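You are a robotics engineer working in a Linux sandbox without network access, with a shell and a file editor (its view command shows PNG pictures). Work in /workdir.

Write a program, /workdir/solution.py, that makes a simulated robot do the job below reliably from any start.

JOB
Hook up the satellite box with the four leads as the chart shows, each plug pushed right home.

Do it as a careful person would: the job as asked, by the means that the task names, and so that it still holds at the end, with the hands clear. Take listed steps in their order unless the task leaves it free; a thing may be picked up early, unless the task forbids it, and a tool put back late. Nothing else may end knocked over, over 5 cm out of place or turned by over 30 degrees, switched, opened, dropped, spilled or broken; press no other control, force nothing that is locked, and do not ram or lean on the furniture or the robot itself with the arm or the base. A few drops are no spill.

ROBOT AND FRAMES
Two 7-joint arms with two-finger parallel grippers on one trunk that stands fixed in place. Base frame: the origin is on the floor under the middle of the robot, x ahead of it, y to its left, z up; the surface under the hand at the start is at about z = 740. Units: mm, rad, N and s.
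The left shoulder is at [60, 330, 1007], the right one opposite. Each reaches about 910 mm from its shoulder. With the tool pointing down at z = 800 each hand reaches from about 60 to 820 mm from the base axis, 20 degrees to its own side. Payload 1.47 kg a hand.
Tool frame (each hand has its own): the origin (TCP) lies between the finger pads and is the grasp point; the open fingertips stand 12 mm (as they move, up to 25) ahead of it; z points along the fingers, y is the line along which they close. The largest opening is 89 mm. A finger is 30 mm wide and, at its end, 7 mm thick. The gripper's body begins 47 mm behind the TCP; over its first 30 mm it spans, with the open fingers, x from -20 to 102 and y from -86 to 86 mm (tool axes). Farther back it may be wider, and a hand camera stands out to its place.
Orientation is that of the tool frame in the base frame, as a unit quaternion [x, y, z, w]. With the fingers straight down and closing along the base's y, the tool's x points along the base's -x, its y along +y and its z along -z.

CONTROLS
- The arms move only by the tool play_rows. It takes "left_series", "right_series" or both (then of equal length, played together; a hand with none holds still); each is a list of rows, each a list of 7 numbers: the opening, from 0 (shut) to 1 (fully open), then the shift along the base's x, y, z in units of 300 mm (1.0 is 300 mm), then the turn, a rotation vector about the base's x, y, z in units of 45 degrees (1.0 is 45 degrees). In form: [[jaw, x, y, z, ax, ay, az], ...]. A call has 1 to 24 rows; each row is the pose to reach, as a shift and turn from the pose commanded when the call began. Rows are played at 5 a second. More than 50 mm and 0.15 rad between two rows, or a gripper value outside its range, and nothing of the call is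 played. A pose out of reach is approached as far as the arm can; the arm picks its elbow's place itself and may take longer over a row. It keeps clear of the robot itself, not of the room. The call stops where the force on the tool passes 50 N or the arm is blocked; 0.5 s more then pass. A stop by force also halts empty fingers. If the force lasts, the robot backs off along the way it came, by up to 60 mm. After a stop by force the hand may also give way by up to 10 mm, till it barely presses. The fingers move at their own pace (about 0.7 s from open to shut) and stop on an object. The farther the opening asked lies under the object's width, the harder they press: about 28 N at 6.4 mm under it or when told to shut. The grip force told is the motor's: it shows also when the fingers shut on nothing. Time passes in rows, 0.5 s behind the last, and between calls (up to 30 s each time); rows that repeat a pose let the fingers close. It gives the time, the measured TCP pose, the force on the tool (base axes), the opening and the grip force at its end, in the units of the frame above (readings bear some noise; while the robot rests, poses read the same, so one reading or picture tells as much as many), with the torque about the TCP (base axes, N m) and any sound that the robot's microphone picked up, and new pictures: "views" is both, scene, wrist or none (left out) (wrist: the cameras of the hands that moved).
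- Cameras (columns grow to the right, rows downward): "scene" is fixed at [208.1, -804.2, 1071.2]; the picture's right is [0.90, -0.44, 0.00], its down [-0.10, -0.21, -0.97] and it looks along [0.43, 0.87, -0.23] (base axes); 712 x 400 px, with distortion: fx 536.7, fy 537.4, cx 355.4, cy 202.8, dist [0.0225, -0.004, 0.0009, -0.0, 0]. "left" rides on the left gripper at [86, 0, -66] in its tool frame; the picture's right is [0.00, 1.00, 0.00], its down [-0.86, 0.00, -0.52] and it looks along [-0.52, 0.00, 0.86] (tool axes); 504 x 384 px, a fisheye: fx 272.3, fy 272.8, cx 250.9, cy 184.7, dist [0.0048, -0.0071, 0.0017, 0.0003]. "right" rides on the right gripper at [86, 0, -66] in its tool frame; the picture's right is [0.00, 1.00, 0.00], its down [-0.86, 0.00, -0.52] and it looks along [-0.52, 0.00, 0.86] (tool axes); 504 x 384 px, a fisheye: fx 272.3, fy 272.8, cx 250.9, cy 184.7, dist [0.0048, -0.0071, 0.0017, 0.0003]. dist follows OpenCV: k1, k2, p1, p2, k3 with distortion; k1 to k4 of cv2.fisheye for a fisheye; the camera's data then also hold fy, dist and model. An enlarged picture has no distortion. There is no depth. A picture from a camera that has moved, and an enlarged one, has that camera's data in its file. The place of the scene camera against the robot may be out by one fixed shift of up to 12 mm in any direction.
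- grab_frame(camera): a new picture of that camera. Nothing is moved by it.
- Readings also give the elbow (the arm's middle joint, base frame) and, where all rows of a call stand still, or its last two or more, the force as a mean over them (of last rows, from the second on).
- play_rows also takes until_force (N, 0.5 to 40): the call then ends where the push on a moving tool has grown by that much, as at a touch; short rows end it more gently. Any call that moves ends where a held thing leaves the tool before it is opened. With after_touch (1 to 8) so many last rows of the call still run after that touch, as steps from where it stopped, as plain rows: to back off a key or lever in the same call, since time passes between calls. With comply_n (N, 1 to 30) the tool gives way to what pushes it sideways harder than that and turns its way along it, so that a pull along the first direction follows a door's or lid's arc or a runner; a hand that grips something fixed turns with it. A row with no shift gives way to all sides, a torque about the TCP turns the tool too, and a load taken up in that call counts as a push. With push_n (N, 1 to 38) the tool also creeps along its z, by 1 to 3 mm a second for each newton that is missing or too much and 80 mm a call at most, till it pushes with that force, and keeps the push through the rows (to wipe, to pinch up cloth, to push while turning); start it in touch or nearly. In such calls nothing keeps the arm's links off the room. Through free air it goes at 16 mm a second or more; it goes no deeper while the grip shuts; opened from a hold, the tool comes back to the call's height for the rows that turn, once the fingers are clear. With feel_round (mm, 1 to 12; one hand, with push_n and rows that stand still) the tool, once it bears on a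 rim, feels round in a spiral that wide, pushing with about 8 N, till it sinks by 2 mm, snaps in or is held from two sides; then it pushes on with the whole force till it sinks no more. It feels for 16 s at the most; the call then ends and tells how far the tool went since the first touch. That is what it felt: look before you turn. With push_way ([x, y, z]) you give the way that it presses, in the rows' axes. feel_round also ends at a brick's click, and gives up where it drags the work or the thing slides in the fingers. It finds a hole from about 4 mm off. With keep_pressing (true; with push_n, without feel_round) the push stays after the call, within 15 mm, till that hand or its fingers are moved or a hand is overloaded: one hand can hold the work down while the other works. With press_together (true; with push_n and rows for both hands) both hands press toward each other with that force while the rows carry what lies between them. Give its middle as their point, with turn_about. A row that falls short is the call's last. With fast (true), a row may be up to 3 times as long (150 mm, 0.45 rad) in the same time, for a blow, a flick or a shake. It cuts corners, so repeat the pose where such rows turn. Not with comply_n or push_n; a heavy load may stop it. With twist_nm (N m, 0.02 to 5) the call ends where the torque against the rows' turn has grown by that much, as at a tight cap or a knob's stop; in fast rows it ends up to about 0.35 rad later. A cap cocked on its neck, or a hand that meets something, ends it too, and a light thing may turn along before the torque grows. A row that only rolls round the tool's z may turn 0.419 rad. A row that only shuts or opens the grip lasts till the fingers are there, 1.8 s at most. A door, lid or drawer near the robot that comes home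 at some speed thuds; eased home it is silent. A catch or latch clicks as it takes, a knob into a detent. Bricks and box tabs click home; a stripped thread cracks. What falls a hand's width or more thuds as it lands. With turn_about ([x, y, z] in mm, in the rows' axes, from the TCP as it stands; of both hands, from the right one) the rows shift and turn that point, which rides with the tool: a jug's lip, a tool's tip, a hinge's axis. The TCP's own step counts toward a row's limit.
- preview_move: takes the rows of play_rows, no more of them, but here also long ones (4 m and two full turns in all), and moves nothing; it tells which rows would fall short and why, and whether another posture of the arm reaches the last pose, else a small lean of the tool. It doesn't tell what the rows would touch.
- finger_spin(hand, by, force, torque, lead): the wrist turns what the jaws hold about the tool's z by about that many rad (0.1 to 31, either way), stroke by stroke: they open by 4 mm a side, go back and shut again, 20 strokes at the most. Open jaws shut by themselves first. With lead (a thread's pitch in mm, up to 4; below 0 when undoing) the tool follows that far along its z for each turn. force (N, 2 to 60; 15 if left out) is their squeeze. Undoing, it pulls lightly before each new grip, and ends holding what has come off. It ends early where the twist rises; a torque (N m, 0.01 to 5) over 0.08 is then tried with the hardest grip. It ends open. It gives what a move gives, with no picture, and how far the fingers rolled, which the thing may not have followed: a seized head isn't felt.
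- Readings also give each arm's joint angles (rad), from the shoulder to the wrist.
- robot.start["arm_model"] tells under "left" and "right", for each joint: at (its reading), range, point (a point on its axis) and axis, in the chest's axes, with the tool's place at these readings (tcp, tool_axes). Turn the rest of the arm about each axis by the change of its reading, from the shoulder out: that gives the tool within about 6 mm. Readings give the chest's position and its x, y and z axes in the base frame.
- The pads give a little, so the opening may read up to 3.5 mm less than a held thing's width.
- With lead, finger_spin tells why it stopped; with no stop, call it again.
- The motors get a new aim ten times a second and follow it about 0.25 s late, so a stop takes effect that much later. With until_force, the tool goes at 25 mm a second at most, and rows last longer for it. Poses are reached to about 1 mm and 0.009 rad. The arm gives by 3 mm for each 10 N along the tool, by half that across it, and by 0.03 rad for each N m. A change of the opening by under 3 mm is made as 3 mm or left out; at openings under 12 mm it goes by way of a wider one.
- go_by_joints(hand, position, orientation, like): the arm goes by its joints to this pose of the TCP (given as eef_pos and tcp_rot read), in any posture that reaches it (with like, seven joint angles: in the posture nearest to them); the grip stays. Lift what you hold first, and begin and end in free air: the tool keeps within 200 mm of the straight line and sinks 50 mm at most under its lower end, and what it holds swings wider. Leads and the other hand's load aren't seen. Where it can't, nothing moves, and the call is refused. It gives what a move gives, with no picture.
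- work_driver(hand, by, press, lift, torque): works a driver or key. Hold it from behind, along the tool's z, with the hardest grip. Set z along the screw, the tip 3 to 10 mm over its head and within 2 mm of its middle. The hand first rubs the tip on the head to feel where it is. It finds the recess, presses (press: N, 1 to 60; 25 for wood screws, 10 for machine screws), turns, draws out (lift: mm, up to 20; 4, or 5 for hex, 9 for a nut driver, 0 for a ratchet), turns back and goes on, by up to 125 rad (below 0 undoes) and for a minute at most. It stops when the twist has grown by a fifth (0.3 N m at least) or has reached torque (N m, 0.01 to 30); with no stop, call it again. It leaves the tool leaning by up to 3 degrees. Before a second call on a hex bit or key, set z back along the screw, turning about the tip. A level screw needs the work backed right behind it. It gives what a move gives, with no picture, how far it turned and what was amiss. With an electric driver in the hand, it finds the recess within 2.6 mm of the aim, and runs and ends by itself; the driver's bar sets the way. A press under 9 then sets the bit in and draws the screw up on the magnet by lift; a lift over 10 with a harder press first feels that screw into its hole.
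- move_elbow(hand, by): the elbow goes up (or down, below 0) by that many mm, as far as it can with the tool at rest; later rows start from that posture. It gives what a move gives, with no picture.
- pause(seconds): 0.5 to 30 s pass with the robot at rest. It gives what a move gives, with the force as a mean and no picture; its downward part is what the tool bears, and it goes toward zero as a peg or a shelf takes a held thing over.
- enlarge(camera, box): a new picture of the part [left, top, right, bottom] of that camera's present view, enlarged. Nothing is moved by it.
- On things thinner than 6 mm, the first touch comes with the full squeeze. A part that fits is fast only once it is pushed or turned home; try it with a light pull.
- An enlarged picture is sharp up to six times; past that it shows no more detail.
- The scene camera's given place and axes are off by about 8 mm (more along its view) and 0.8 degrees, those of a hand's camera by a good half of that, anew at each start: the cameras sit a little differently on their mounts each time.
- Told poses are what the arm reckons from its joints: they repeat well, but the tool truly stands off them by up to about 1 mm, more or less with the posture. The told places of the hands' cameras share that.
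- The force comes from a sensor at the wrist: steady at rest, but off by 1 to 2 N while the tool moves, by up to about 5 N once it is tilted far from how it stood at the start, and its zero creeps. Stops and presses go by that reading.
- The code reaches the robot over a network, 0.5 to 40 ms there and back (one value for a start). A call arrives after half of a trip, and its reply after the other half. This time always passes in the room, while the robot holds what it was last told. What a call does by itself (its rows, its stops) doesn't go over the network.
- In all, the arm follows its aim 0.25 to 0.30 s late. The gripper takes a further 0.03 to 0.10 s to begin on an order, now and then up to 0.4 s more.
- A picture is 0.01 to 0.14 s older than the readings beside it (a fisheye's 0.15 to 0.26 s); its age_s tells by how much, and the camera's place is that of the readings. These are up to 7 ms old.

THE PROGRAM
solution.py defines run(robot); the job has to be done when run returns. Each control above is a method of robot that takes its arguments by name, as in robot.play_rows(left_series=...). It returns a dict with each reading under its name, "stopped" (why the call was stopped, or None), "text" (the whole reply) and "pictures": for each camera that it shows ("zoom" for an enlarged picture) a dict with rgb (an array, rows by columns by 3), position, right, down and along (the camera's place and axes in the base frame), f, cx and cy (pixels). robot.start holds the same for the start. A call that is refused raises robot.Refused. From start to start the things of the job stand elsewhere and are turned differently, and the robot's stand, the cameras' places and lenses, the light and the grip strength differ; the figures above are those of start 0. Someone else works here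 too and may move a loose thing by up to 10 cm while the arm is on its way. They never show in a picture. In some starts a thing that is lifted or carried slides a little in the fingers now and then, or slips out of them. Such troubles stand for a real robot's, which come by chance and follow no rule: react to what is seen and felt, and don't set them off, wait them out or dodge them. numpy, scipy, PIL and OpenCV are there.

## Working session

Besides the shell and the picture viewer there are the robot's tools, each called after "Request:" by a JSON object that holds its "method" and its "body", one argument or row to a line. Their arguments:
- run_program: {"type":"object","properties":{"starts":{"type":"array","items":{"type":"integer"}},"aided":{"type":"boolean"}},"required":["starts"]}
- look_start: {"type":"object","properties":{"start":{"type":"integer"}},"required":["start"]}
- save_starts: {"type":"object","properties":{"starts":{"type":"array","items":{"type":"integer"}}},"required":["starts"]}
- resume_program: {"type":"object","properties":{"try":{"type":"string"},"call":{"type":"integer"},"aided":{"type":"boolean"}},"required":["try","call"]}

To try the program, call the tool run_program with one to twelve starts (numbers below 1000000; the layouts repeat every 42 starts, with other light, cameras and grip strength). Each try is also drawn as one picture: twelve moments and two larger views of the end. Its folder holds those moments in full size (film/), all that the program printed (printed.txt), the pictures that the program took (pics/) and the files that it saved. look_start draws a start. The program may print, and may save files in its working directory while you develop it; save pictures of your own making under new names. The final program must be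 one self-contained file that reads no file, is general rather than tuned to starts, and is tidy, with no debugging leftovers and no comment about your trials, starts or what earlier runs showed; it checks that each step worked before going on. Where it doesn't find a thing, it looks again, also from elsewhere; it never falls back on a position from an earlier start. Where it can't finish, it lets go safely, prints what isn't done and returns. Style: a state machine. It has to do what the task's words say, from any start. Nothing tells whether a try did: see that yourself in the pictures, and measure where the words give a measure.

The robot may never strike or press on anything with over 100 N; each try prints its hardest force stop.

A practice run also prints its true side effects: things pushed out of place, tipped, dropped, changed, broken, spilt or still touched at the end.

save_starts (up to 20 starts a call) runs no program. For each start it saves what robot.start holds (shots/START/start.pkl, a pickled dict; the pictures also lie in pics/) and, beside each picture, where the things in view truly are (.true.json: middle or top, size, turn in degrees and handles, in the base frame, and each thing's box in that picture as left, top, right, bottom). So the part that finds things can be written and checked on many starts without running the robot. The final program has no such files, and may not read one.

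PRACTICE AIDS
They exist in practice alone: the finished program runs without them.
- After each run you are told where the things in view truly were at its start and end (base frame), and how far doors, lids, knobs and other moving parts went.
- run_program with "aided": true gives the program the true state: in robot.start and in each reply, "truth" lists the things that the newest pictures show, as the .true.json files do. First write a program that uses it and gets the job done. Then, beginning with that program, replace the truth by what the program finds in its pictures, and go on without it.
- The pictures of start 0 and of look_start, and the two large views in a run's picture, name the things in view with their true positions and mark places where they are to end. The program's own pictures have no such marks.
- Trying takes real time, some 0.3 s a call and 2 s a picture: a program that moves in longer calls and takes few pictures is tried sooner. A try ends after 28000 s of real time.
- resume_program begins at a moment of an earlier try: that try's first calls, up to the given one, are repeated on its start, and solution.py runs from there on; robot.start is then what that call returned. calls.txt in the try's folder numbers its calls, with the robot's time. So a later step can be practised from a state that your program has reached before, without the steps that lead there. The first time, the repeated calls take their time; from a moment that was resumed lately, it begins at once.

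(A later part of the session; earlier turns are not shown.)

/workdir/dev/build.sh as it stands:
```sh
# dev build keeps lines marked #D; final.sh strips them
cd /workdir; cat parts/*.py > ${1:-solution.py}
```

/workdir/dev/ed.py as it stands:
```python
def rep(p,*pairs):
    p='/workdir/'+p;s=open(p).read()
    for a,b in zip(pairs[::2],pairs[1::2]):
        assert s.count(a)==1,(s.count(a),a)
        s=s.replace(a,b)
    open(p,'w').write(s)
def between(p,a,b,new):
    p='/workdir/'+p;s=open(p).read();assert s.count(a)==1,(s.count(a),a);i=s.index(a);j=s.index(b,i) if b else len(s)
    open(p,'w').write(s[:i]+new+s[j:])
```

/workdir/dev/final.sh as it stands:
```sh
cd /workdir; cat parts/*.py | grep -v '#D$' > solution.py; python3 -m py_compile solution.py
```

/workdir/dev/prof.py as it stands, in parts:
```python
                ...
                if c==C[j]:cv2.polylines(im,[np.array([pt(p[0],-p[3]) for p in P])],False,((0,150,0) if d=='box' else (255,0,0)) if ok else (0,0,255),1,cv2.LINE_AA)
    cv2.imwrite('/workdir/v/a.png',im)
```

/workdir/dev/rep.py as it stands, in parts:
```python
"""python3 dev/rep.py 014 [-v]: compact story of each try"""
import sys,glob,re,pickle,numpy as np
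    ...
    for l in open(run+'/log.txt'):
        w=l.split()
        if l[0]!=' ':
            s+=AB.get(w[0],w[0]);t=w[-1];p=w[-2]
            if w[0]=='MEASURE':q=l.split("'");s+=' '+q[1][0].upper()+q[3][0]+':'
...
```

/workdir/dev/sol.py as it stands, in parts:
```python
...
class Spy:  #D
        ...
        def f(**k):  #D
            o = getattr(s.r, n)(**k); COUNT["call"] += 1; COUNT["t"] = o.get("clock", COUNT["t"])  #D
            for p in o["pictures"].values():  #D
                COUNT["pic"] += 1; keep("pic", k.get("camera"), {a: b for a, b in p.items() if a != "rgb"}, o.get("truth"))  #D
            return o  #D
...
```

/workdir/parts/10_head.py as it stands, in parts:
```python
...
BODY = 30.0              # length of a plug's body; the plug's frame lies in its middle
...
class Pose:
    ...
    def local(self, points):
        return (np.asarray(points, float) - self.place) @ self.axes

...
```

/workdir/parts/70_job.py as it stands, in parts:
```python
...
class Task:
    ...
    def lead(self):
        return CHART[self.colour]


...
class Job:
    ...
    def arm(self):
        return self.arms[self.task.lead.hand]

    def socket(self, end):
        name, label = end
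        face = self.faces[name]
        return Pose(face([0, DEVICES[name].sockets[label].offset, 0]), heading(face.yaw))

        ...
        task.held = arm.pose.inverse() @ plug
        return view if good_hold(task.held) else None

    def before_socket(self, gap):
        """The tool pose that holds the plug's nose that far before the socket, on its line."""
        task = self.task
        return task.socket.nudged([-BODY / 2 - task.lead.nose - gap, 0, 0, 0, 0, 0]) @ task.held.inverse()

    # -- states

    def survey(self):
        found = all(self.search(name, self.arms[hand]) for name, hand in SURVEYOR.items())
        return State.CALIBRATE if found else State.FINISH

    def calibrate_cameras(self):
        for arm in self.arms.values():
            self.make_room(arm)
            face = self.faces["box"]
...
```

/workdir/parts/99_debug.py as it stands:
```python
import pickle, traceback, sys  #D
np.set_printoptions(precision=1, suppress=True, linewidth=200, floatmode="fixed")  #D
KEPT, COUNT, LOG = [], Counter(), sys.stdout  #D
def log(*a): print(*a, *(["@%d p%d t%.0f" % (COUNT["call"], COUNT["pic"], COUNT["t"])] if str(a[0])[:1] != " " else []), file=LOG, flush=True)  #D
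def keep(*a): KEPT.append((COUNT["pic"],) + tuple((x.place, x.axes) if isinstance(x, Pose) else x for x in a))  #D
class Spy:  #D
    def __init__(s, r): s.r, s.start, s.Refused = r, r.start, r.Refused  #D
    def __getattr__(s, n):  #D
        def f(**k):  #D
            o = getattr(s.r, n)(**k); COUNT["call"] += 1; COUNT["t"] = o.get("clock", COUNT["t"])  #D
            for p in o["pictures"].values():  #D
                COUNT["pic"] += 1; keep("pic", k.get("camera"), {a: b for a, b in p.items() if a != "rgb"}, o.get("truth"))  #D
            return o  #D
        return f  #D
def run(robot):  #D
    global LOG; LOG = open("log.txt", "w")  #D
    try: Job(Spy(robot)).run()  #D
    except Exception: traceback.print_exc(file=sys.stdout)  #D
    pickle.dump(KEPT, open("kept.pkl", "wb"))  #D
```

```bash
cd /workdir/dev && python3 - <<'E'
from ed import *
rep('parts/70_job.py','''    # -- states
''','''    def nose_tip(self):
        """Where the held plug's nose ends, in the frame of its socket."""
        task = self.task
        return task.socket.local((self.arm.pose @ task.held)([BODY / 2 + task.lead.nose, 0, 0]))

    # -- states
''')
rep('parts/99_debug.py','def log(*a): print(*a,','def log(*a): print(*[str(x).replace("\\n", " | ") for x in a],')
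rep('dev/rep.py',"        w=l.split()\n","        w=l.split()\n        if len(w)<2:continue\n")
E
cd ..; sh dev/build.sh; cat runs/014_start0/log.txt | cut -c1-300 | head -80
```

```text
SURVEY None @0 p0 t0
   search box 0.96 [675.9  57.9 771.4]
   search television 0.98 [ 683.9 -197.5  779.6]
   search outlet 0.95 [688.7 340.7 772.2]
   search speaker 0.97 [ 760.2 -376.1  776.6]
CALIBRATE None @8 p4 t14
   calib 1.3 0.076
   calib 1.3 0.076
   fix [-0.9  0.6 -5.2  0.0 -0.0 -0.0 -0.3] [670.2  57.3 776.0]
   calib 0.8 0.099
   calib 0.8 0.099
   fix [-1.6 -3.1  3.7 -0.1 -0.2 -0.3  0.1] [671.2  57.7 776.2]
CHOOSE None @31 p14 t46
    [('y', 'b', 602.0, 44.0, 0, 0.0), ('y', 't', 584.0, -116.0, -5, 0.5), ('g', 'b', 513.0, 58.0, 0, 11.0), ('g', 's', 478.0, -288.0, -10, 2.5), ('w', 'o', 553.0, 321.0, -10, -0.5), ('w', 'b', 521.0, 163.0, -15, 6.0), ('r', 'o', 685.0, 458.0, -15, 8.5), ('r', 'b', 609.0, 176.0, -20, 7.0)]
MEASURE ('white', ('outlet', 'DISH')) @41 p17 t57
   face outlet 0.7 1.0
   socket [683.8 312.5 775.8] -0.1 moved [-4.8 -1.2  3.6]
   face outlet 0.78 1.0
   socket [684.0 312.6 775.8] -0.1 moved [0.2 0.1 0.0]
INSPECT ('white', ('outlet', 'DISH')) @48 p19 t64
   plug [553.2 321.3 747.1] -11 0.92 29
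GRASP ('white', ('outlet', 'DISH')) @52 p20 t66
   again [553.1 321.3 747.8] -2.3 0 0.99
   grip 14.9 [-0.2  0.3  0.7] [-0.1  0.0  0.1]
CARRY ('white', ('outlet', 'DISH')) @57 p21 t74
   held 0.9 [0.0 0.7 0.2] [0.0 0.1 0.0]
ALIGN ('white', ('outlet', 'DISH')) @60 p22 t82
   held 0.86 [ 0.1 -0.3  0.3] [ 0.0 -0.2  0.0]
   hole 0.6 1.0 [ 0.0  0.1 -0.0] -0.1
ENTER ('white', ('outlet', 'DISH')) @61 p23 t82
```

Request:
{"method": "run_program", "body": {
  "starts": [2],
  "aided": true
}}

```text
start 2: the program ran to its end; ended at 952 s after 782 calls; force stops 1, the hardest at 50 N; side effects: none; picture: runs/015_start2/film.png
truly, at the start (base frame, mm): red lead middle [276.0, 364.0, 742.0]; red plug middle [412.0, 495.0, 746.0], turned -96.0 degrees; red plug middle [380.0, 206.0, 746.0], turned -96.0 degrees; white lead middle [323.0, 371.0, 743.0]; white plug middle [421.0, 431.0, 747.0], turned -102.0 degrees; white plug middle [387.0, 275.0, 747.0], turned -102.0 degrees; yellow lead middle [323.0, -76.0, 743.0]; yellow plug middle [389.0, 19.0, 746.0], turned -79.0 degrees; yellow plug middle [420.0, -138.0, 746.0], turned -79.0 degrees; green lead middle [314.0, -39.0, 742.0]; green plug middle [439.0, 137.0, 746.0], turned -90.0 degrees; green plug middle [442.0, -213.0, 746.0], turned -90.0 degrees; portable television middle [588.0, -109.0, 835.0], turned -95.0 degrees; satellite box middle [604.0, 152.0, 772.0], turned -92.0 degrees; speaker middle [573.0, -283.0, 780.0], turned -92.0 degrees; hook-up chart middle [825.0, 220.0, 909.0], turned -90.0 degrees
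truly, at the end (base frame, mm): red lead middle [439.0, 325.0, 748.0]; red plug middle [519.0, 467.0, 776.0], turned -90.0 degrees; red plug middle [596.0, 183.0, 766.0], turned -106.0 degrees; white lead middle [493.0, 336.0, 762.0]; white plug middle [518.0, 413.0, 776.0], turned -90.0 degrees; white plug middle [622.0, 274.0, 776.0], turned -102.0 degrees; yellow lead middle [450.0, 8.0, 762.0]; yellow plug middle [566.0, 40.0, 775.0], turned -107.0 degrees; yellow plug middle [494.0, -70.0, 776.0], turned -95.0 degrees; green lead middle [419.0, -78.0, 751.0]; green plug middle [581.0, 86.0, 776.0], turned -103.0 degrees; green plug middle [488.0, -284.0, 776.0], turned -91.0 degrees; speaker middle [572.0, -285.0, 780.0], turned -91.0 degrees; portable television middle [588.0, -109.0, 835.0], turned -95.0 degrees
Not done: the red lead is not in the box's POWER socket.
```

```bash
cd /workdir; python3 dev/rep.py 015 -v; grep -v '^       ' runs/015_start2/log.txt | grep -v 'held\|hole\|face\|again\|^[A-LN-Z]' | cut -c1-200 | head -150
```

```text
015_start2 t949 SK!! Wo:.* Wb:igca~ep>* Yb:.*[gap1.1 0.91] Yt:.* Gb:.>* Rb:i?gc~aep>>[NOSNAP][gap7.3 0.88]gp>>[NOSNAP][search][search][search]![search][gap7.2 0.87]gp>>[NOSNAP][search][search][search]![search][gap7.4 0.86] Ro:.* Gs:igcae[MISS]ae[MISS]ae[MISS][DOWN] Gs:igcae[MISS]ae[MISS]ae[MISS][DOWN] Gs:igcae[MISS]ae[MISS]aep>*[gap1.7 0.92] V[gap7.2 0.88][gap7.1 0.84]gp>!>[NOSNAP][gap10.8 0.85]g[gap11.1 0.86] V[gap10.9 0.85][gap10.9 0.86]g[gap10.9 0.87]g[gap11.0 0.87] V[gap11.1 0.86][gap1.3 0.91][gap1.8 0.9][gap1.8 0.91] V[gap11.1 0.87][gap1.3 0.91][gap1.7 0.92] F Not done: the red lead is not in the box's POWER socket.
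      p4   ! left None None [396.6 238.5 913.8] [0.0 0.0 0.0] clock: 18.1 | left_eef_pos: [396.6, 238.5, 913.8] | left_tcp_rot: [0.001, 0.966, 0.0, 0.26] | left_force: [0.0, 0.0, 0.0] | left_ft_torque: [0.0, 
      p4   ! right None None [363.3  63.3 899.3] [0.6 0.1 0.7] clock: 34.3 | left_eef_pos: [369.9, 553.6, 1020.0] | left_tcp_rot: [0.002, 1.0, 0.0, 0.003] | left_force: [0.1, -0.3, 0.4] | left_ft_torque: [0.0
      p28   held 0.92 [ 0.1 -0.1  0.2] [ 0.0 -2.1  0.0]
      p58   reach? [523.1 179.7 800.7] left hand would fall short: row 2 (row 2: the arm would meet the robot's body; short by 93.0 mm and 0.0 rad; another posture of the arm reaches the last pose)
      p60   held 0.74 [ 0.4 -0.3  2.6] [-0.1 13.6 -0.4]
      p64   ! left None None [353.2 279.7 915.5] [ 0.2 -0.4 -0.1] clock: 450.6 | left_eef_pos: [353.2, 279.7, 915.5] | left_tcp_rot: [0.001, 0.966, 0.001, 0.259] | left_force: [0.2, -0.4, -0.1] | left_ft_torqu
      p70   ! left None None [352.7 280.2 915.6] [-0.1 -0.1 -0.4] clock: 507.2 | left_eef_pos: [352.7, 280.2, 915.6] | left_tcp_rot: [0.0, 0.966, 0.002, 0.259] | left_force: [-0.1, -0.1, -0.4] | left_ft_torque
      p115   ! left stopped in row 2 (left hand): the force on the tool passed its limit at 50 N (the readings None [587.0 185.4 800.8] [ 0.0 -0.3  1.0]
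   search box 0.97 [526.1 151.9 780.0]
   search television 0.98 [ 510.0 -100.9  775.8]
   search outlet 0.95 [535.2 440.3 778.7]
   search speaker 0.98 [ 507.2 -281.4  774.0]
   ! left None None [396.6 238.5 913.8] [0.0 0.0 0.0] clock: 18.1 | left_eef_pos: [396.6, 238.5, 913.8] | left_tcp_rot: [0.001, 0.966, 0.0, 0.26] | left_force: [0.0, 0.0, 0.0] | left_ft_torque: [0.0, 
   calib 1.5 0.086
   calib 1.5 0.085
   fix [ 0.5 -0.6  5.5  0.5  0.3 -0.1 -0.0] [529.2 153.7 775.6]
   ! right None None [363.3  63.3 899.3] [0.6 0.1 0.7] clock: 34.3 | left_eef_pos: [369.9, 553.6, 1020.0] | left_tcp_rot: [0.002, 1.0, 0.0, 0.003] | left_force: [0.1, -0.3, 0.4] | left_ft_torque: [0.0
   calib 1.7 0.119
   calib 1.7 0.119
   fix [-1.2 -0.1 -2.7  0.2  0.2 -0.3 -0.0] [528.8 154.5 776.4]
    [('y', 'b', 389.0, 20.0, 15, 0.0), ('y', 't', 421.0, -138.0, 10, 0.5), ('g', 'b', 436.0, 138.0, 5, 2.0), ('g', 's', 440.0, -213.0, 0, 2.5), ('r', 'o', 412.0, 494.0, -5, 8.5), ('r', 'b', 381.0, 205
MEASURE ('white', ('outlet', 'DISH')) @38 p16 t50
   socket [535.1 412.5 775.9] -0.0 moved [-0.2 -0.7 -2.9]
   plug [422.5 430.7 746.6] -12 0.94 29
   grip 15.1 [-0.3 -0.3  0.1] [-0.3  0.1  0.2]
   PUSHED white ('outlet', 'DISH') True [ 8.9 -0.0  0.1] [-12.1  -0.8   0.9]
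   SEAT ('outlet', 'DISH') 0.9 0.9 [-0.9 -0.1  0.0]
    [('r', 'o', 412.0, 494.0, -5, 2.5), ('r', 'b', 381.0, 205.0, -10, 2.0), ('w', 'b', 392.0, 267.0, -30, 0.0), ('y', 'b', 389.0, 20.0, 15, 0.0), ('y', 't', 421.0, -138.0, 10, 0.5), ('g', 'b', 436.0, 
MEASURE ('white', ('box', 'DISH IN')) @87 p24 t106
   socket [533.1 275.9 775.2] -1.7 moved [ 0.8 -0.5 -1.1]
   plug [391.3 268.8 746.8] -28 0.92 29
   grip 14.7 [ 0.3  0.3 -0.3] [ 0.0 -0.1 -0.2]
    shove 6
   PUSHED white ('box', 'DISH IN') True [ 8.8 -0.2  0.2] [-12.4  -0.6   2.7]
   socket [533.5 275.9 775.5] -1.8 moved [0.4 0.0 0.2]
   SEAT ('box', 'DISH IN') 0.6 0.86 [-0.6  0.1  0.0]
    [('r', 'o', 412.0, 494.0, -5, 2.5), ('r', 'b', 381.0, 205.0, -10, 2.0), ('y', 'b', 389.0, 20.0, 15, 0.0), ('y', 't', 421.0, -138.0, 10, 0.5), ('g', 'b', 436.0, 138.0, 5, 2.0), ('g', 's', 439.0, -2
MEASURE ('yellow', ('box', 'VIDEO')) @136 p33 t163
   socket [525.1  34.6 776.7] -1.7 moved [-0.9  0.6  1.4]
   plug [389.7  18.9 744.8] 11 0.95 35
   grip 20.8 [ 0.0 -0.5 -0.7] [-0.1 -0.1  0.1]
   PUSHED yellow ('box', 'VIDEO') True [ 8.7  0.3 -0.3] [-8.8 -0.2  1.4]
   socket [525.2  34.6 776.9] -1.5 moved [ 0.2 -0.0  0.2]
   SEAT ('box', 'VIDEO') 1.1 0.91 [-1.1  0.3 -0.0]
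    [('y', 't', 424.0, -134.0, -20, 0.5), ('g', 'b', 436.0, 138.0, 5, 2.0), ('g', 's', 439.0, -213.0, 0, 2.5), ('r', 'o', 412.0, 494.0, -5, 2.5), ('r', 'b', 381.0, 205.0, -10, 2.0)]
MEASURE ('yellow', ('television', 'VIDEO')) @187 p41 t222
   socket [509.4 -71.1 776.3] -5.1 moved [-3.4 -0.0  0.5]
   plug [ 424.0 -133.0  745.0] -18 0.95 35
   grip 20.8 [ 0.1 -0.3  0.7] [-0.1 -0.1  0.1]
   PUSHED yellow ('television', 'VIDEO') True [9.4 0.1 0.0] [-11.0  -1.0   2.5]
   socket [510.0 -71.3 776.4] -5.3 moved [ 0.2 -0.2  0.1]
   SEAT ('television', 'VIDEO') 0.1 0.91 [-0.1  0.2  0.0]
    [('g', 'b', 436.0, 138.0, 5, 2.0), ('g', 's', 439.0, -213.0, 0, 2.5), ('r', 'o', 412.0, 494.0, -5, 2.5), ('r', 'b', 381.0, 205.0, -10, 2.0)]
MEASURE ('green', ('box', 'AUDIO')) @240 p49 t282
   socket [527.0  84.5 776.4] -1.7 moved [ 0.4 -0.0 -0.4]
   plug [437.3 137.0 744.9] 1 0.95 26
   grip 12.0 [0.1 0.2 0.1] [ 0.1 -0.3  0.4]
    shove 6
   PUSHED green ('box', 'AUDIO') True [14.0 -0.2  0.0] [-15.7  -3.1   2.2]
   socket [527.0  84.4 776.4] -1.7 moved [ 0.1 -0.1 -0.1]
   SEAT ('box', 'AUDIO') 0.0 0.91 [-0.0  0.1 -0.0]
    [('g', 's', 440.0, -213.0, 0, 2.5), ('r', 'o', 412.0, 494.0, -5, 2.5), ('r', 'b', 381.0, 205.0, -10, 2.0)]
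MEASURE ('red', ('box', 'POWER')) @296 p57 t345
   socket [530.3 179.5 775.8] -1.6 moved [ 0.5 -0.8 -0.2]
   plug [381.0 205.6 745.4] -6 0.95 27
   reach? [523.1 179.7 800.7] left hand would fall short: row 2 (row 2: the arm would meet the robot's body; short by 93.0 mm and 0.0 rad; another posture of the arm reaches the last pose)
   grip 13.2 [-0.7 -0.1 -0.4] [-0.0  0.2  0.3]
    shove 6
    shove 14
   PUSHED red ('box', 'POWER') False [26.1  3.0 -3.7] [-6.4  2.3 -6.0]
   socket [549.6 181.9 775.8] -4.7 moved [ 2.7  2.8 -0.0]
   socket [549.6 181.9 775.9] -4.7 moved [ 0.0 -0.0  0.1]
   SEAT ('box', 'POWER') 7.3 0.88 [-7.3 -1.1 -0.1]
   grip 13.2 [-0.5  1.5  0.1] [0.5 1.6 0.1]
    shove 14
    shove 20
   PUSHED red ('box', 'POWER') False [35.3  2.1 -1.3] [-11.4   2.6   0.6]
   search box 0.58 [583.1 153.9 772.3]
   search box 0.65 [579.6 155.3 773.8]
   search box 0.54 [578.5 155.9 774.6]
   ! left None None [353.2 279.7 915.5] [ 0.2 -0.4 -0.1] clock: 450.6 | left_eef_pos: [353.2, 279.7, 915.5] | left_tcp_rot: [0.001, 0.966, 0.001, 0.259] | left_force: [0.2, -0.4, -0.1] | left_ft_torqu
   search box 0.56 [580.4 150.6 771.6]
   socket [582.0 180.9 776.1] -9.2 moved [-1.7 -0.1  2.3]
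   SEAT ('box', 'POWER') 7.2 0.87 [-7.2 -1.6 -0.1]
   grip 13.2 [-0.4  2.0 -0.5] [0.0 2.1 0.3]
    shove 14
    shove 20
   PUSHED red ('box', 'POWER') False [35.6  1.6 -2.6] [-11.4   1.7  -0.0]
   search box 0.61 [614.6 149.8 771.4]
   search box 0.65 [608.7 151.3 774.2]
   search box 0.53 [612.2 149.8 772.8]
   ! left None None [352.7 280.2 915.6] [-0.1 -0.1 -0.4] clock: 507.2 | left_eef_pos: [352.7, 280.2, 915.6] | left_tcp_rot: [0.0, 0.966, 0.002, 0.259] | left_force: [-0.1, -0.1, -0.4] | left_ft_torque
   search box 0.58 [611.6 148.4 771.9]
   socket [613.8 176.7 776.1] -13.1 moved [-0.9  0.0  1.8]
   SEAT ('box', 'POWER') 7.4 0.86 [-7.4 -1.4 -0.1]
    [('r', 'o', 413.0, 494.0, 25, 2.5), ('g', 's', 439.0, -213.0, 0, 2.5)]
MEASURE ('red', ('outlet', 'POWER')) @412 p78 t521
   socket [535.0 466.6 776.0] -0.0 moved [-0.1  0.0  0.1]
   plug [413.5 493.6 745.1] 20 0.94 27
   grip 13.2 [-0.8  0.3  0.3] [-0.1 -0.1  0.2]
   PUSHED red ('outlet', 'POWER') True [ 9.6 -0.2 -0.4] [-11.0   0.2   1.8]
   SEAT ('outlet', 'POWER') -0.0 0.9 [ 0.0  0.2 -0.0]
    [('g', 's', 439.0, -213.0, 0, 2.5)]
MEASURE ('green', ('speaker', 'INPUT')) @460 p85 t576
   socket [ 503.6 -281.2  775.6] -1.6 moved [-3.5  0.3  1.6]
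   plug [ 440.0 -212.6  744.9] 1 0.95 26
   grip 12.0 [ 0.1 -0.1 -0.0] [0.1 0.0 0.2]
   PUSHED green ('speaker', 'INPUT') MISS [ 0.9  0.1 -0.3] [-9.0 -0.4  5.4]
   PUSHED green ('speaker', 'INPUT') MISS [-0.1  0.0  0.1] [-12.0  -0.7   8.4]
   PUSHED green ('speaker', 'INPUT') MISS [ 0.1 -0.2  0.1] [-8.9 -0.6  9.1]
    [('g', 's', 440.0, -213.0, 0, 6.5)]
MEASURE ('green', ('speaker', 'INPUT')) @522 p94 t654
   socket [ 503.5 -281.8  775.6] -1.6 moved [-0.1 -0.7 -0.0]
   plug [ 441.2 -212.6  744.9] 1 0.95 26
   grip 12.0 [-0.2 -0.2 -0.4] [ 0.1 -0.1  0.6]
   PUSHED green ('speaker', 'INPUT') MISS [ 1.2  0.1 -0.4] [-11.8  -2.0   7.1]
   PUSHED green ('speaker', 'INPUT') MISS [-0.1  0.1 -0.4] [-10.7  -1.0   5.5]
   PUSHED green ('speaker', 'INPUT') MISS [-0.2 -0.1 -0.2] [-8.7 -0.4  5.3]
    [('g', 's', 439.0, -213.0, 0, 10.5)]
MEASURE ('green', ('speaker', 'INPUT')) @586 p103 t733
   socket [ 503.1 -282.3  775.7] -1.2 moved [-0.4 -0.5  0.1]
   plug [ 440.2 -211.7  744.9] 2 0.95 26
   grip 12.0 [0.4 0.3 0.1] [-0.4 -0.2  0.0]
   PUSHED green ('speaker', 'INPUT') MISS [ 1.0 -0.3 -0.4] [-12.8  -1.9   8.7]
   PUSHED green ('speaker', 'INPUT') MISS [-0.5  0.0 -0.1] [-9.1 -0.5  5.8]
    shove 6
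   PUSHED green ('speaker', 'INPUT') True [12.4  0.1 -0.6] [-13.9  -0.1   2.2]
   socket [ 502.9 -284.2  775.7] -0.5 moved [-0.2 -1.9  0.0]
   SEAT ('speaker', 'INPUT') 1.7 0.92 [-1.7  0.4 -0.0]
   SEAT ('outlet', 'POWER') -0.3 0.91 [ 0.3 -0.2 -0.0]
   socket [613.8 177.0 775.9] -13.0 moved [ 0.0  0.3 -0.1]
   SEAT ('box', 'POWER') 7.2 0.88 [-7.2 -1.4 -0.1]
   socket [613.8 176.8 776.2] -13.1 moved [-0.0 -0.2  0.2]
   SEAT ('box', 'POWER') 7.1 0.84 [-7.1 -1.3 -0.1]
   grip 13.2 [ 0.2  0.8 -0.7] [-1.7  1.0  1.5]
    shove 14
   ! left stopped in row 2 (left hand): the force on the tool passed its limit at 50 N (the readings None [587.0 185.4 800.8] [ 0.0 -0.3  1.0] 
    shove 20
   PUSHED red ('box', 'POWER') False [16.5  3.4 -1.8] [-36.0  -0.2  16.3]
   socket [615.9 176.1 775.9] -13.1 moved [-4.8  0.9 -0.2]
   SEAT ('box', 'POWER') 10.8 0.85 [-10.8   1.1  -0.2]
   grip 0.0 [-0.5 -0.4 -0.5] [-0.1 -0.0  0.1]
   socket [615.9 176.0 776.0] -13.1 moved [ 0.0 -0.0  0.1]
   SEAT ('box', 'POWER') 11.1 0.86 [-11.1   1.0  -0.2]
   SEAT ('outlet', 'POWER') -0.4 0.91 [ 0.4 -0.1 -0.0]
   socket [615.9 176.4 776.0] -13.1 moved [ 0.0  0.4 -0.0]
   SEAT ('box', 'POWER') 10.9 0.85 [-10.9   1.0  -0.2]
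   socket [615.9 176.2 776.0] -13.1 moved [-0.1 -0.2 -0.0]
   SEAT ('box', 'POWER') 10.9 0.86 [-10.9   1.1  -0.2]
   grip 0.0 [-0.5 -0.1 -0.1] [-0.1  0.1  0.0]
   socket [615.8 176.2 775.6] -13.1 moved [-0.0  0.1 -0.4]
   SEAT ('box', 'POWER') 10.9 0.87 [-10.9   1.1  -0.2]
   grip 0.0 [ 0.2  0.2 -0.1] [-0.0  0.1  0.0]
   socket [615.9 176.0 775.8] -13.1 moved [ 0.1 -0.2  0.2]
   SEAT ('box', 'POWER') 11.0 0.87 [-11.0   1.1  -0.2]
   SEAT ('outlet', 'POWER') -0.1 0.9 [ 0.1 -0.2 -0.0]
   socket [615.8 176.4 776.0] -13.1 moved [-0.1  0.3  0.2]
   SEAT ('box', 'POWER') 11.1 0.86 [-11.1   1.0  -0.2]
```

View /workdir/runs/015_start2/film.png

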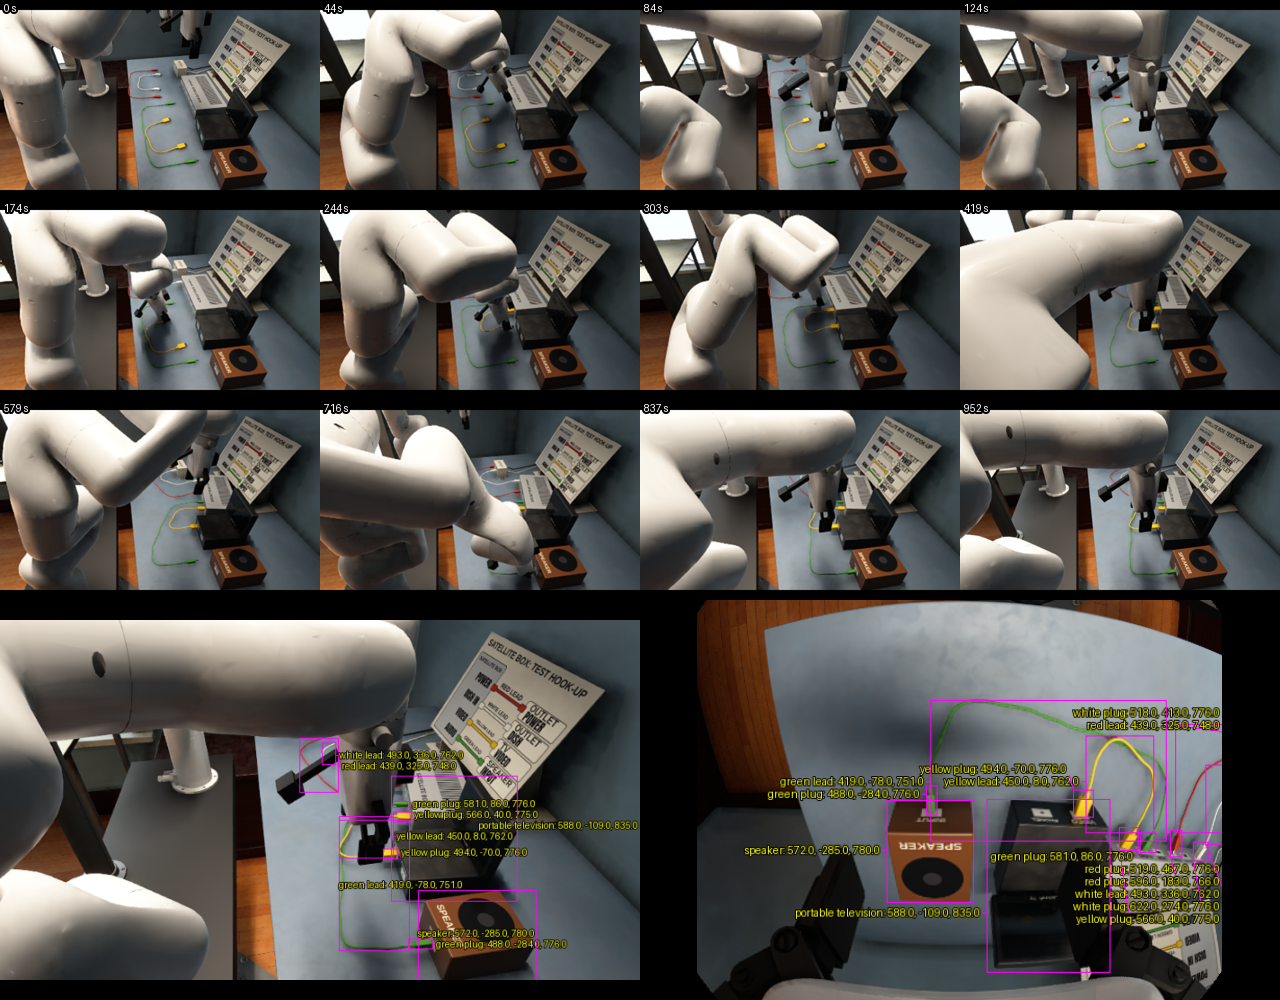

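```bash
cd /workdir; awk '/^MEASURE \(.red., \(.box/{f=1} f{print; n++} n>75{exit}' runs/015_start2/log.txt | cut -c1-160;  awk '/^MEASURE \(.green., \(.speaker/{f=1} f{print; n++} n>75{exit}' runs/015_start2/log.txt | cut -c1-160; ls runs/015_start2/pics | grep png | sed -n 58,68p | tr '\n' ' ';  ls runs/015_start2/pics | grep png| sed -n 86,98p | tr '\n' ' '
```

```text
MEASURE ('red', ('box', 'POWER')) @296 p57 t345
   face box 0.89 1.0
   socket [530.3 179.5 775.8] -1.6 moved [ 0.5 -0.8 -0.2]
INSPECT ('red', ('box', 'POWER')) @300 p58 t350
   plug [381.0 205.6 745.4] -6 0.95 27
   reach? [523.1 179.7 800.7] left hand would fall short: row 2 (row 2: the arm would meet the robot's body; short by 93.0 mm and 0.0 rad; another posture of th
GRASP ('red', ('box', 'POWER')) @305 p59 t352
   again [380.9 205.6 745.6] 0.1 0 0.94
   grip 13.2 [-0.7 -0.1 -0.4] [-0.0  0.2  0.3]
CARRY ('red', ('box', 'POWER')) @310 p60 t360
   held 0.74 [ 0.4 -0.3  2.6] [-0.1 13.6 -0.4]
ALIGN ('red', ('box', 'POWER')) @313 p61 t369
   held 0.73 [-0.0  0.4  0.8] [-0.0  1.0 -0.1]
   hole 0.6 1.0 [-0.0  0.5  0.0] -0.2
ENTER ('red', ('box', 'POWER')) @314 p62 t369
       [-16.5  -0.7   0.2] [0.0 0.0 0.0] [0.0 0.0 0.0]
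       [-13.1  -0.0   0.5] [0.0 0.0 0.0] [0.0 0.0 0.0]
       [-8.8 -0.4  0.4] [0.0 0.0 0.0] [0.0 0.0 0.0]
       [-5.3  0.3  0.8] [ 0.1 -0.1 -0.1] [0.0 0.0 0.0]
       [-3.5 -0.3 -0.4] [-0.1  0.1 -0.1] [0.0 0.0 0.0]
       [-2.5 -0.6  0.6] [ 0.1 -0.0 -0.2] [0.0 0.0 0.0]
       [-1.4  0.3  0.6] [ 0.3  0.1 -0.3] [0.0 0.0 0.0]
       [-0.2  0.2 -0.6] [ 0.1  0.0 -0.0] [0.0 0.0 0.0]
       [0.9 0.2 0.5] [ 0.1  0.1 -0.3] [0.0 0.0 0.0]
       [ 1.8  0.1 -0.6] [-1.4  0.3 -1.0] [0.0 0.0 0.0]
       [ 2.3  0.0 -1.2] [-4.7  0.4 -0.6] [0.0 0.0 0.0]
       [ 2.5  0.0 -1.4] [-7.1  0.7 -0.7] [0.0 0.0 0.0]
       [ 3.6  0.4 -2.9] [-5.9  0.7 -2.5] [0.0 0.0 0.0]
       [ 3.6  0.4 -2.9] [-8.7  1.1 -1.0] [0.0 0.0 0.0]
PUSH ('red', ('box', 'POWER')) @327 p62 t384
       [ 3.6  0.4 -2.9] [-8.7  1.1 -1.0] [0.0 0.0 0.0]
       [ 3.6  0.5 -2.9] [-14.1   0.3   1.3] [0.0 0.0 0.0]
    shove 6
       [ 4.4  0.5 -3.0] [-26.5  -0.3   6.2] [0.0 0.0 0.0]
    shove 14
       [26.1  3.0 -3.7] [-6.4  2.3 -6.0] [0.0 0.0 0.0]
   PUSHED red ('box', 'POWER') False [26.1  3.0 -3.7] [-6.4  2.3 -6.0]
RELEASE ('red', ('box', 'POWER')) @330 p62 t388
CHECK ('red', ('box', 'POWER')) @337 p62 t397
   face box 0.49 0.97
   socket [549.6 181.9 775.8] -4.7 moved [ 2.7  2.8 -0.0]
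   face box 0.84 0.97
   socket [549.6 181.9 775.9] -4.7 moved [ 0.0 -0.0  0.1]
   SEAT ('box', 'POWER') 7.3 0.88 [-7.3 -1.1 -0.1]
GRASP ('red', ('box', 'POWER')) @344 p64 t401
   grip 13.2 [-0.5  1.5  0.1] [0.5 1.6 0.1]
PUSH ('red', ('box', 'POWER')) @348 p64 t408
       [ 2.2  0.5 -0.9] [0.4 1.6 0.1] [0.0 0.0 0.0]
       [ 2.2  0.4 -0.8] [-3.7  2.3  2.0] [0.0 0.0 0.0]
       [ 2.2  0.4 -0.8] [-6.7  2.3  3.4] [0.0 0.0 0.0]
       [ 2.3  0.5 -0.8] [-9.5  1.2  4.7] [0.0 0.0 0.0]
       [ 2.2  0.5 -0.9] [-13.1   1.2   4.8] [0.0 0.0 0.0]
    shove 14
       [15.5  1.5 -1.2] [-12.8   2.6   2.4] [0.0 0.0 0.0]
    shove 20
       [35.3  2.1 -1.3] [-11.4   2.6   0.6] [0.0 0.0 0.0]
   PUSHED red ('box', 'POWER') False [35.3  2.1 -1.3] [-11.4   2.6   0.6]
RELEASE ('red', ('box', 'POWER')) @354 p64 t415
CHECK ('red', ('box', 'POWER')) @360 p64 t424
   face box 0.29 0.97
   search box 0.58 [583.1 153.9 772.3]
   search box 0.65 [579.6 155.3 773.8]
   search box 0.54 [578.5 155.9 774.6]
   ! left None None [353.2 279.7 915.5] [ 0.2 -0.4 -0.1] clock: 450.6 | left_eef_pos: [353.2, 279.7, 915.5] | left_tcp_rot: [0.001, 0.966, 0.001, 0.259] | left_
   search box 0.56 [580.4 150.6 771.6]
   face box 0.82 0.97
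   socket [582.0 180.9 776.1] -9.2 moved [-1.7 -0.1  2.3]
   SEAT ('box', 'POWER') 7.2 0.87 [-7.2 -1.6 -0.1]
GRASP ('red', ('box', 'POWER')) @375 p70 t458
   grip 13.2 [-0.4  2.0 -0.5] [0.0 2.1 0.3]
PUSH ('red', ('box', 'POWER')) @379 p70 t465
       [ 2.3  0.6 -0.6] [-0.3  2.1  0.3] [0.0 0.0 0.0]
       [ 2.3  0.5 -0.7] [-2.0  3.0  0.7] [0.0 0.0 0.0]
       [ 2.3  0.5 -0.7] [-7.0  2.1  3.1] [0.0 0.0 0.0]
       [ 2.3  0.5 -0.7] [-9.6  2.1  4.2] [0.0 0.0 0.0]
       [ 2.3  0.5 -0.6] [-13.5   2.3   4.6] [0.0 0.0 0.0]
MEASURE ('green', ('speaker', 'INPUT')) @460 p85 t576
   face speaker 0.94 0.86
   socket [ 503.6 -281.2  775.6] -1.6 moved [-3.5  0.3  1.6]
INSPECT ('green', ('speaker', 'INPUT')) @464 p86 t582
   plug [ 440.0 -212.6  744.9] 1 0.95 26
GRASP ('green', ('speaker', 'INPUT')) @468 p87 t583
   again [ 440.1 -213.1  746.9] -0.4 0 0.93
   grip 12.0 [ 0.1 -0.1 -0.0] [0.1 0.0 0.2]
CARRY ('green', ('speaker', 'INPUT')) @473 p88 t591
   held 0.98 [0.0 0.4 0.1] [-0.0 -0.2  0.1]
ALIGN ('green', ('speaker', 'INPUT')) @476 p89 t599
   held 0.98 [ 0.0 -0.1 -0.2] [0.0 0.2 0.0]
   hole 0.6 1.0 [ 0.0 -0.3  0.6] -4.6
ENTER ('green', ('speaker', 'INPUT')) @477 p90 t599
       [-17.4  -0.3  -0.9] [0.0 0.0 0.0] [0.0 0.0 0.0]
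       [-13.4   0.1  -0.8] [0.0 0.0 0.0] [0.0 0.0 0.0]
       [-9.2 -0.1  0.1] [0.0 0.0 0.0] [0.0 0.0 0.0]
       [-5.8 -0.1 -0.3] [-0.4  0.0  0.0] [0.0 0.0 0.0]
       [-4.3 -0.0 -0.1] [-0.3  0.3 -0.0] [0.0 0.0 0.0]
       [-2.5  0.8  0.1] [-0.1  0.1  0.0] [0.0 0.0 0.0]
       [-1.6  0.2 -0.0] [-0.0  0.4 -0.1] [0.0 0.0 0.0]
       [-0.7 -0.2 -0.1] [-0.2  0.2  0.1] [0.0 0.0 0.0]
       [ 0.4 -0.2 -0.2] [-0.3  0.4  0.1] [0.0 0.0 0.0]
       [ 0.9  0.1 -0.2] [-4.1 -0.1  2.8] [0.0 0.0 0.0]
       [ 0.9  0.1 -0.3] [-9.0 -0.4  5.4] [0.0 0.0 0.0]
   PUSHED green ('speaker', 'INPUT') MISS [ 0.9  0.1 -0.3] [-9.0 -0.4  5.4]
ALIGN ('green', ('speaker', 'INPUT')) @489 p90 t614
   held 0.96 [0.0 0.2 0.2] [ 0.0 -0.2  0.0]
   hole 0.6 1.0 [ 0.0  0.3 -0.2] -2.6
ENTER ('green', ('speaker', 'INPUT')) @490 p91 t614
       [-16.4  -0.0   1.5] [0.0 0.0 0.0] [0.0 0.0 0.0]
       [-13.0   0.2   1.5] [0.0 0.0 0.0] [0.0 0.0 0.0]
       [-8.5 -0.2  1.3] [0.0 0.0 0.0] [0.0 0.0 0.0]
       [-5.6  0.2  0.3] [ 0.1 -0.2 -0.3] [0.0 0.0 0.0]
       [-3.2 -0.1  0.4] [ 0.1 -0.0 -0.5] [0.0 0.0 0.0]
       [-2.7 -0.1  0.4] [ 0.2 -0.2 -0.4] [0.0 0.0 0.0]
       [-1.6 -0.3 -0.7] [-0.1 -0.1 -0.2] [0.0 0.0 0.0]
       [-0.4  0.4  0.3] [-0.3  0.1 -0.3] [0.0 0.0 0.0]
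       [-0.2  0.0  0.2] [-3.2 -0.4  2.3] [0.0 0.0 0.0]
       [-0.1  0.0  0.2] [-7.4 -0.2  6.1] [0.0 0.0 0.0]
       [-0.1  0.0  0.1] [-12.0  -0.7   8.4] [0.0 0.0 0.0]
   PUSHED green ('speaker', 'INPUT') MISS [-0.1  0.0  0.1] [-12.0  -0.7   8.4]
ALIGN ('green', ('speaker', 'INPUT')) @502 p91 t628
   held 0.91 [ 0.0 -0.3 -0.1] [-0.0  0.2  0.0]
   hole 0.6 1.0 [ 0.0 -0.4 -0.0] -1.3
   held 0.96 [ 0.0  0.1 -0.3] [-0.0 -0.1  0.0]
   hole 0.6 1.0 [ 0.0  0.0 -0.1] -4.7
ENTER ('green', ('speaker', 'INPUT')) @505 p93 t630
       [-17.6   0.1  -0.4] [0.0 0.0 0.0] [0.0 0.0 0.0]
       [-13.7  -0.2  -0.4] [0.0 0.0 0.0] [0.0 0.0 0.0]
       [-10.1  -0.2  -0.0] [0.0 0.0 0.0] [0.0 0.0 0.0]
       [-6.4 -0.3 -0.1] [-0.2  0.0 -0.1] [0.0 0.0 0.0]
       [-3.9  0.4 -0.2] [-0.1  0.1  0.3] [0.0 0.0 0.0]
       [-3.1  0.2 -0.2] [-0.4  0.0  0.2] [0.0 0.0 0.0]
       [-1.2  0.1 -0.2] [-0.5 -0.4  0.0] [0.0 0.0 0.0]
       [-0.2  0.1  0.8] [-0.6 -0.0  0.1] [0.0 0.0 0.0]
       [ 0.1 -0.2  0.1] [-8.9 -0.6  9.1] [0.0 0.0 0.0]
   PUSHED green ('speaker', 'INPUT') MISS [ 0.1 -0.2  0.1] [-8.9 -0.6  9.1]
PUT_DOWN ('green', ('speaker', 'INPUT')) @515 p93 t642
CHOOSE ('green', ('speaker', 'INPUT')) @518 p93 t650
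    [('g', 's', 440.0, -213.0, 0, 6.5)]
MEASURE ('green', ('speaker', 'INPUT')) @522 p94 t654
   face speaker 0.94 0.86
   socket [ 503.5 -281.8  775.6] -1.6 moved [-0.1 -0.7 -0.0]
INSPECT ('green', ('speaker', 'INPUT')) @525 p95 t657
   plug [ 441.2 -212.6  744.9] 1 0.95 26
GRASP ('green', ('speaker', 'INPUT')) @529 p96 t659
   again [ 441.1 -212.5  746.4] -0.4 1 0.94
   grip 12.0 [-0.2 -0.2 -0.4] [ 0.1 -0.1  0.6]
CARRY ('green', ('speaker', 'INPUT')) @534 p97 t667
   held 0.94 [0.0 0.5 0.3] [ 0.0 -0.5  0.1]
ALIGN ('green', ('speaker', 'INPUT')) @537 p98 t674
   held 0.96 [ 0.0 -0.2 -0.0] [0.0 0.1 0.1]
   hole 0.6 1.0 [0.0 0.2 0.5] -4.2
ENTER ('green', ('speaker', 'INPUT')) @538 p99 t674
       [-16.7  -0.6  -0.7] [0.0 0.0 0.0] [0.0 0.0 0.0]
326_zoom.png 329_right.png 332_left.png 336_zoom.png 339_zoom.png 343_zoom.png 349_zoom.png 351_zoom.png 380_zoom.png 383_zoom.png 404_zoom.png 473_zoom.png 502_zoom.png 505_right.png 510_zoom.png 513_zoom.png 516_zoom.png 521_zoom.png 523_zoom.png 537_zoom.png 550_zoom.png 552_zoom.png 570_right.png 573_zoom.png 
```

```bash
cd /workdir; ls runs/015_start2/pics | grep png | tr '\n' ' '; echo; sed -n '300,345p' runs/015_start2/calls.txt | cut -c1-140
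```

```text
000_left.png 000_right.png 000_scene.png 002_left.png 005_right.png 007_left.png 009_right.png 013_zoom.png 015_zoom.png 017_zoom.png 020_zoom.png 022_zoom.png 027_zoom.png 029_zoom.png 032_zoom.png 034_zoom.png 036_zoom.png 041_right.png 045_left.png 049_zoom.png 053_zoom.png 056_zoom.png 062_zoom.png 065_zoom.png 096_zoom.png 099_left.png 102_right.png 107_zoom.png 110_zoom.png 114_zoom.png 120_zoom.png 122_zoom.png 125_zoom.png 152_zoom.png 155_left.png 158_right.png 163_zoom.png 166_zoom.png 169_zoom.png 175_zoom.png 178_zoom.png 208_zoom.png 212_right.png 215_left.png 219_zoom.png 222_zoom.png 226_zoom.png 231_zoom.png 234_zoom.png 266_zoom.png 269_right.png 272_left.png 277_zoom.png 280_zoom.png 283_zoom.png 288_zoom.png 291_zoom.png 326_zoom.png 329_right.png 332_left.png 336_zoom.png 339_zoom.png 343_zoom.png 349_zoom.png 351_zoom.png 380_zoom.png 383_zoom.png 404_zoom.png 406_left.png 408_left.png 411_left.png 413_left.png 416_zoom.png 437_zoom.png 439_left.png 442_left.png 444_left.png 446_left.png 449_zoom.png 452_left.png 456_right.png 460_zoom.png 463_zoom.png 466_zoom.png 471_zoom.png 473_zoom.png 502_zoom.png 505_right.png 510_zoom.png 513_zoom.png 516_zoom.png 521_zoom.png 523_zoom.png 537_zoom.png 550_zoom.png 552_zoom.png 570_right.png 573_zoom.png 576_zoom.png 579_zoom.png 584_zoom.png 586_zoom.png 601_zoom.png 603_zoom.png 617_zoom.png 636_right.png 639_zoom.png 642_zoom.png 645_zoom.png 650_zoom.png 652_zoom.png 667_zoom.png 669_zoom.png 681_zoom.png 711_zoom.png 715_zoom.png 718_zoom.png 721_zoom.png 744_zoom.png 753_zoom.png 756_zoom.png 759_zoom.png 762_zoom.png 772_zoom.png 781_zoom.png 784_zoom.png 787_zoom.png 790_zoom.png 793_zoom.png 797_zoom.png 800_zoom.png 803_zoom.png 806_zoom.png 809_zoom.png 813_zoom.png 817_zoom.png 820_zoom.png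 823_zoom.png 827_zoom.png 830_zoom.png 833_zoom.png 836_zoom.png 
300 350.2 s enlarge
301 350.4 s preview_move
302 352.2 s play_rows
303 352.2 s enlarge
304 352.4 s preview_move
305 352.4 s preview_move
306 354.3 s play_rows
307 354.3 s enlarge
308 356.6 s play_rows
309 358.2 s play_rows
310 359.9 s play_rows
311 362.9 s play_rows
312 362.9 s enlarge
313 369.3 s play_rows
314 369.3 s enlarge
315 370.5 s play_rows
316 371.7 s play_rows
317 372.8 s play_rows
318 373.9 s play_rows
319 375.1 s play_rows
320 376.2 s play_rows
321 377.4 s play_rows
322 378.5 s play_rows
323 379.6 s play_rows
324 380.8 s play_rows
325 381.9 s play_rows
326 383.0 s play_rows
327 384.2 s play_rows
328 385.3 s play_rows
329 386.6 s play_rows
330 388.0 s play_rows
331 389.1 s play_rows
332 390.3 s play_rows
333 391.4 s play_rows
334 392.5 s play_rows
335 393.7 s play_rows
336 395.2 s play_rows
337 396.7 s play_rows
338 396.8 s preview_move
339 397.7 s play_rows
340 399.2 s play_rows
341 399.2 s enlarge
342 399.5 s preview_move
343 400.8 s play_rows
344 400.8 s enlarge
345 402.5 s play_rows
```

```bash
cd /workdir; cat > dev/pp.py <<'E'
"""python3 dev/pp.py 015_start2 61 62 ... : montage (turned upright) of the n-th pictures (1-based; log 'pN' = N taken so far)"""
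import sys,glob,cv2,numpy as np
ims=[];run=None
for a in sys.argv[1:]:
    if '_' in a:run=a;fs=sorted([f for f in glob.glob(f'/workdir/runs/{run}/pics/*.png') if '/000_' not in f],key=lambda f:int(f.split('/')[-1].split('_')[0]));continue
    for n in (range(int(a.split('-')[0]),int(a.split('-')[1])+1) if '-' in a else [int(a)]):
        im=cv2.imread(fs[n-1])[::-1,::-1];s=480/max(im.shape[:2]);im=cv2.resize(im,None,fx=s,fy=s,interpolation=cv2.INTER_AREA)
        c=np.zeros((480,480,3),np.uint8);c[:im.shape[0],:im.shape[1]]=im
        cv2.putText(c,f'{run} {n}',(5,20),0,.6,(0,255,255),2);ims.append(c)
k=min(len(ims),4 if len(ims)>6 or len(ims)==4 else 3)
while len(ims)%k:ims.append(ims[0]*0)
cv2.imwrite('/workdir/v/a.png',np.vstack([np.hstack(ims[i:i+k]) for i in range(0,len(ims),k)]))
E
python3 dev/pp.py 015_start2 61 62 64 90 91 86
```

```text
(no output)
```

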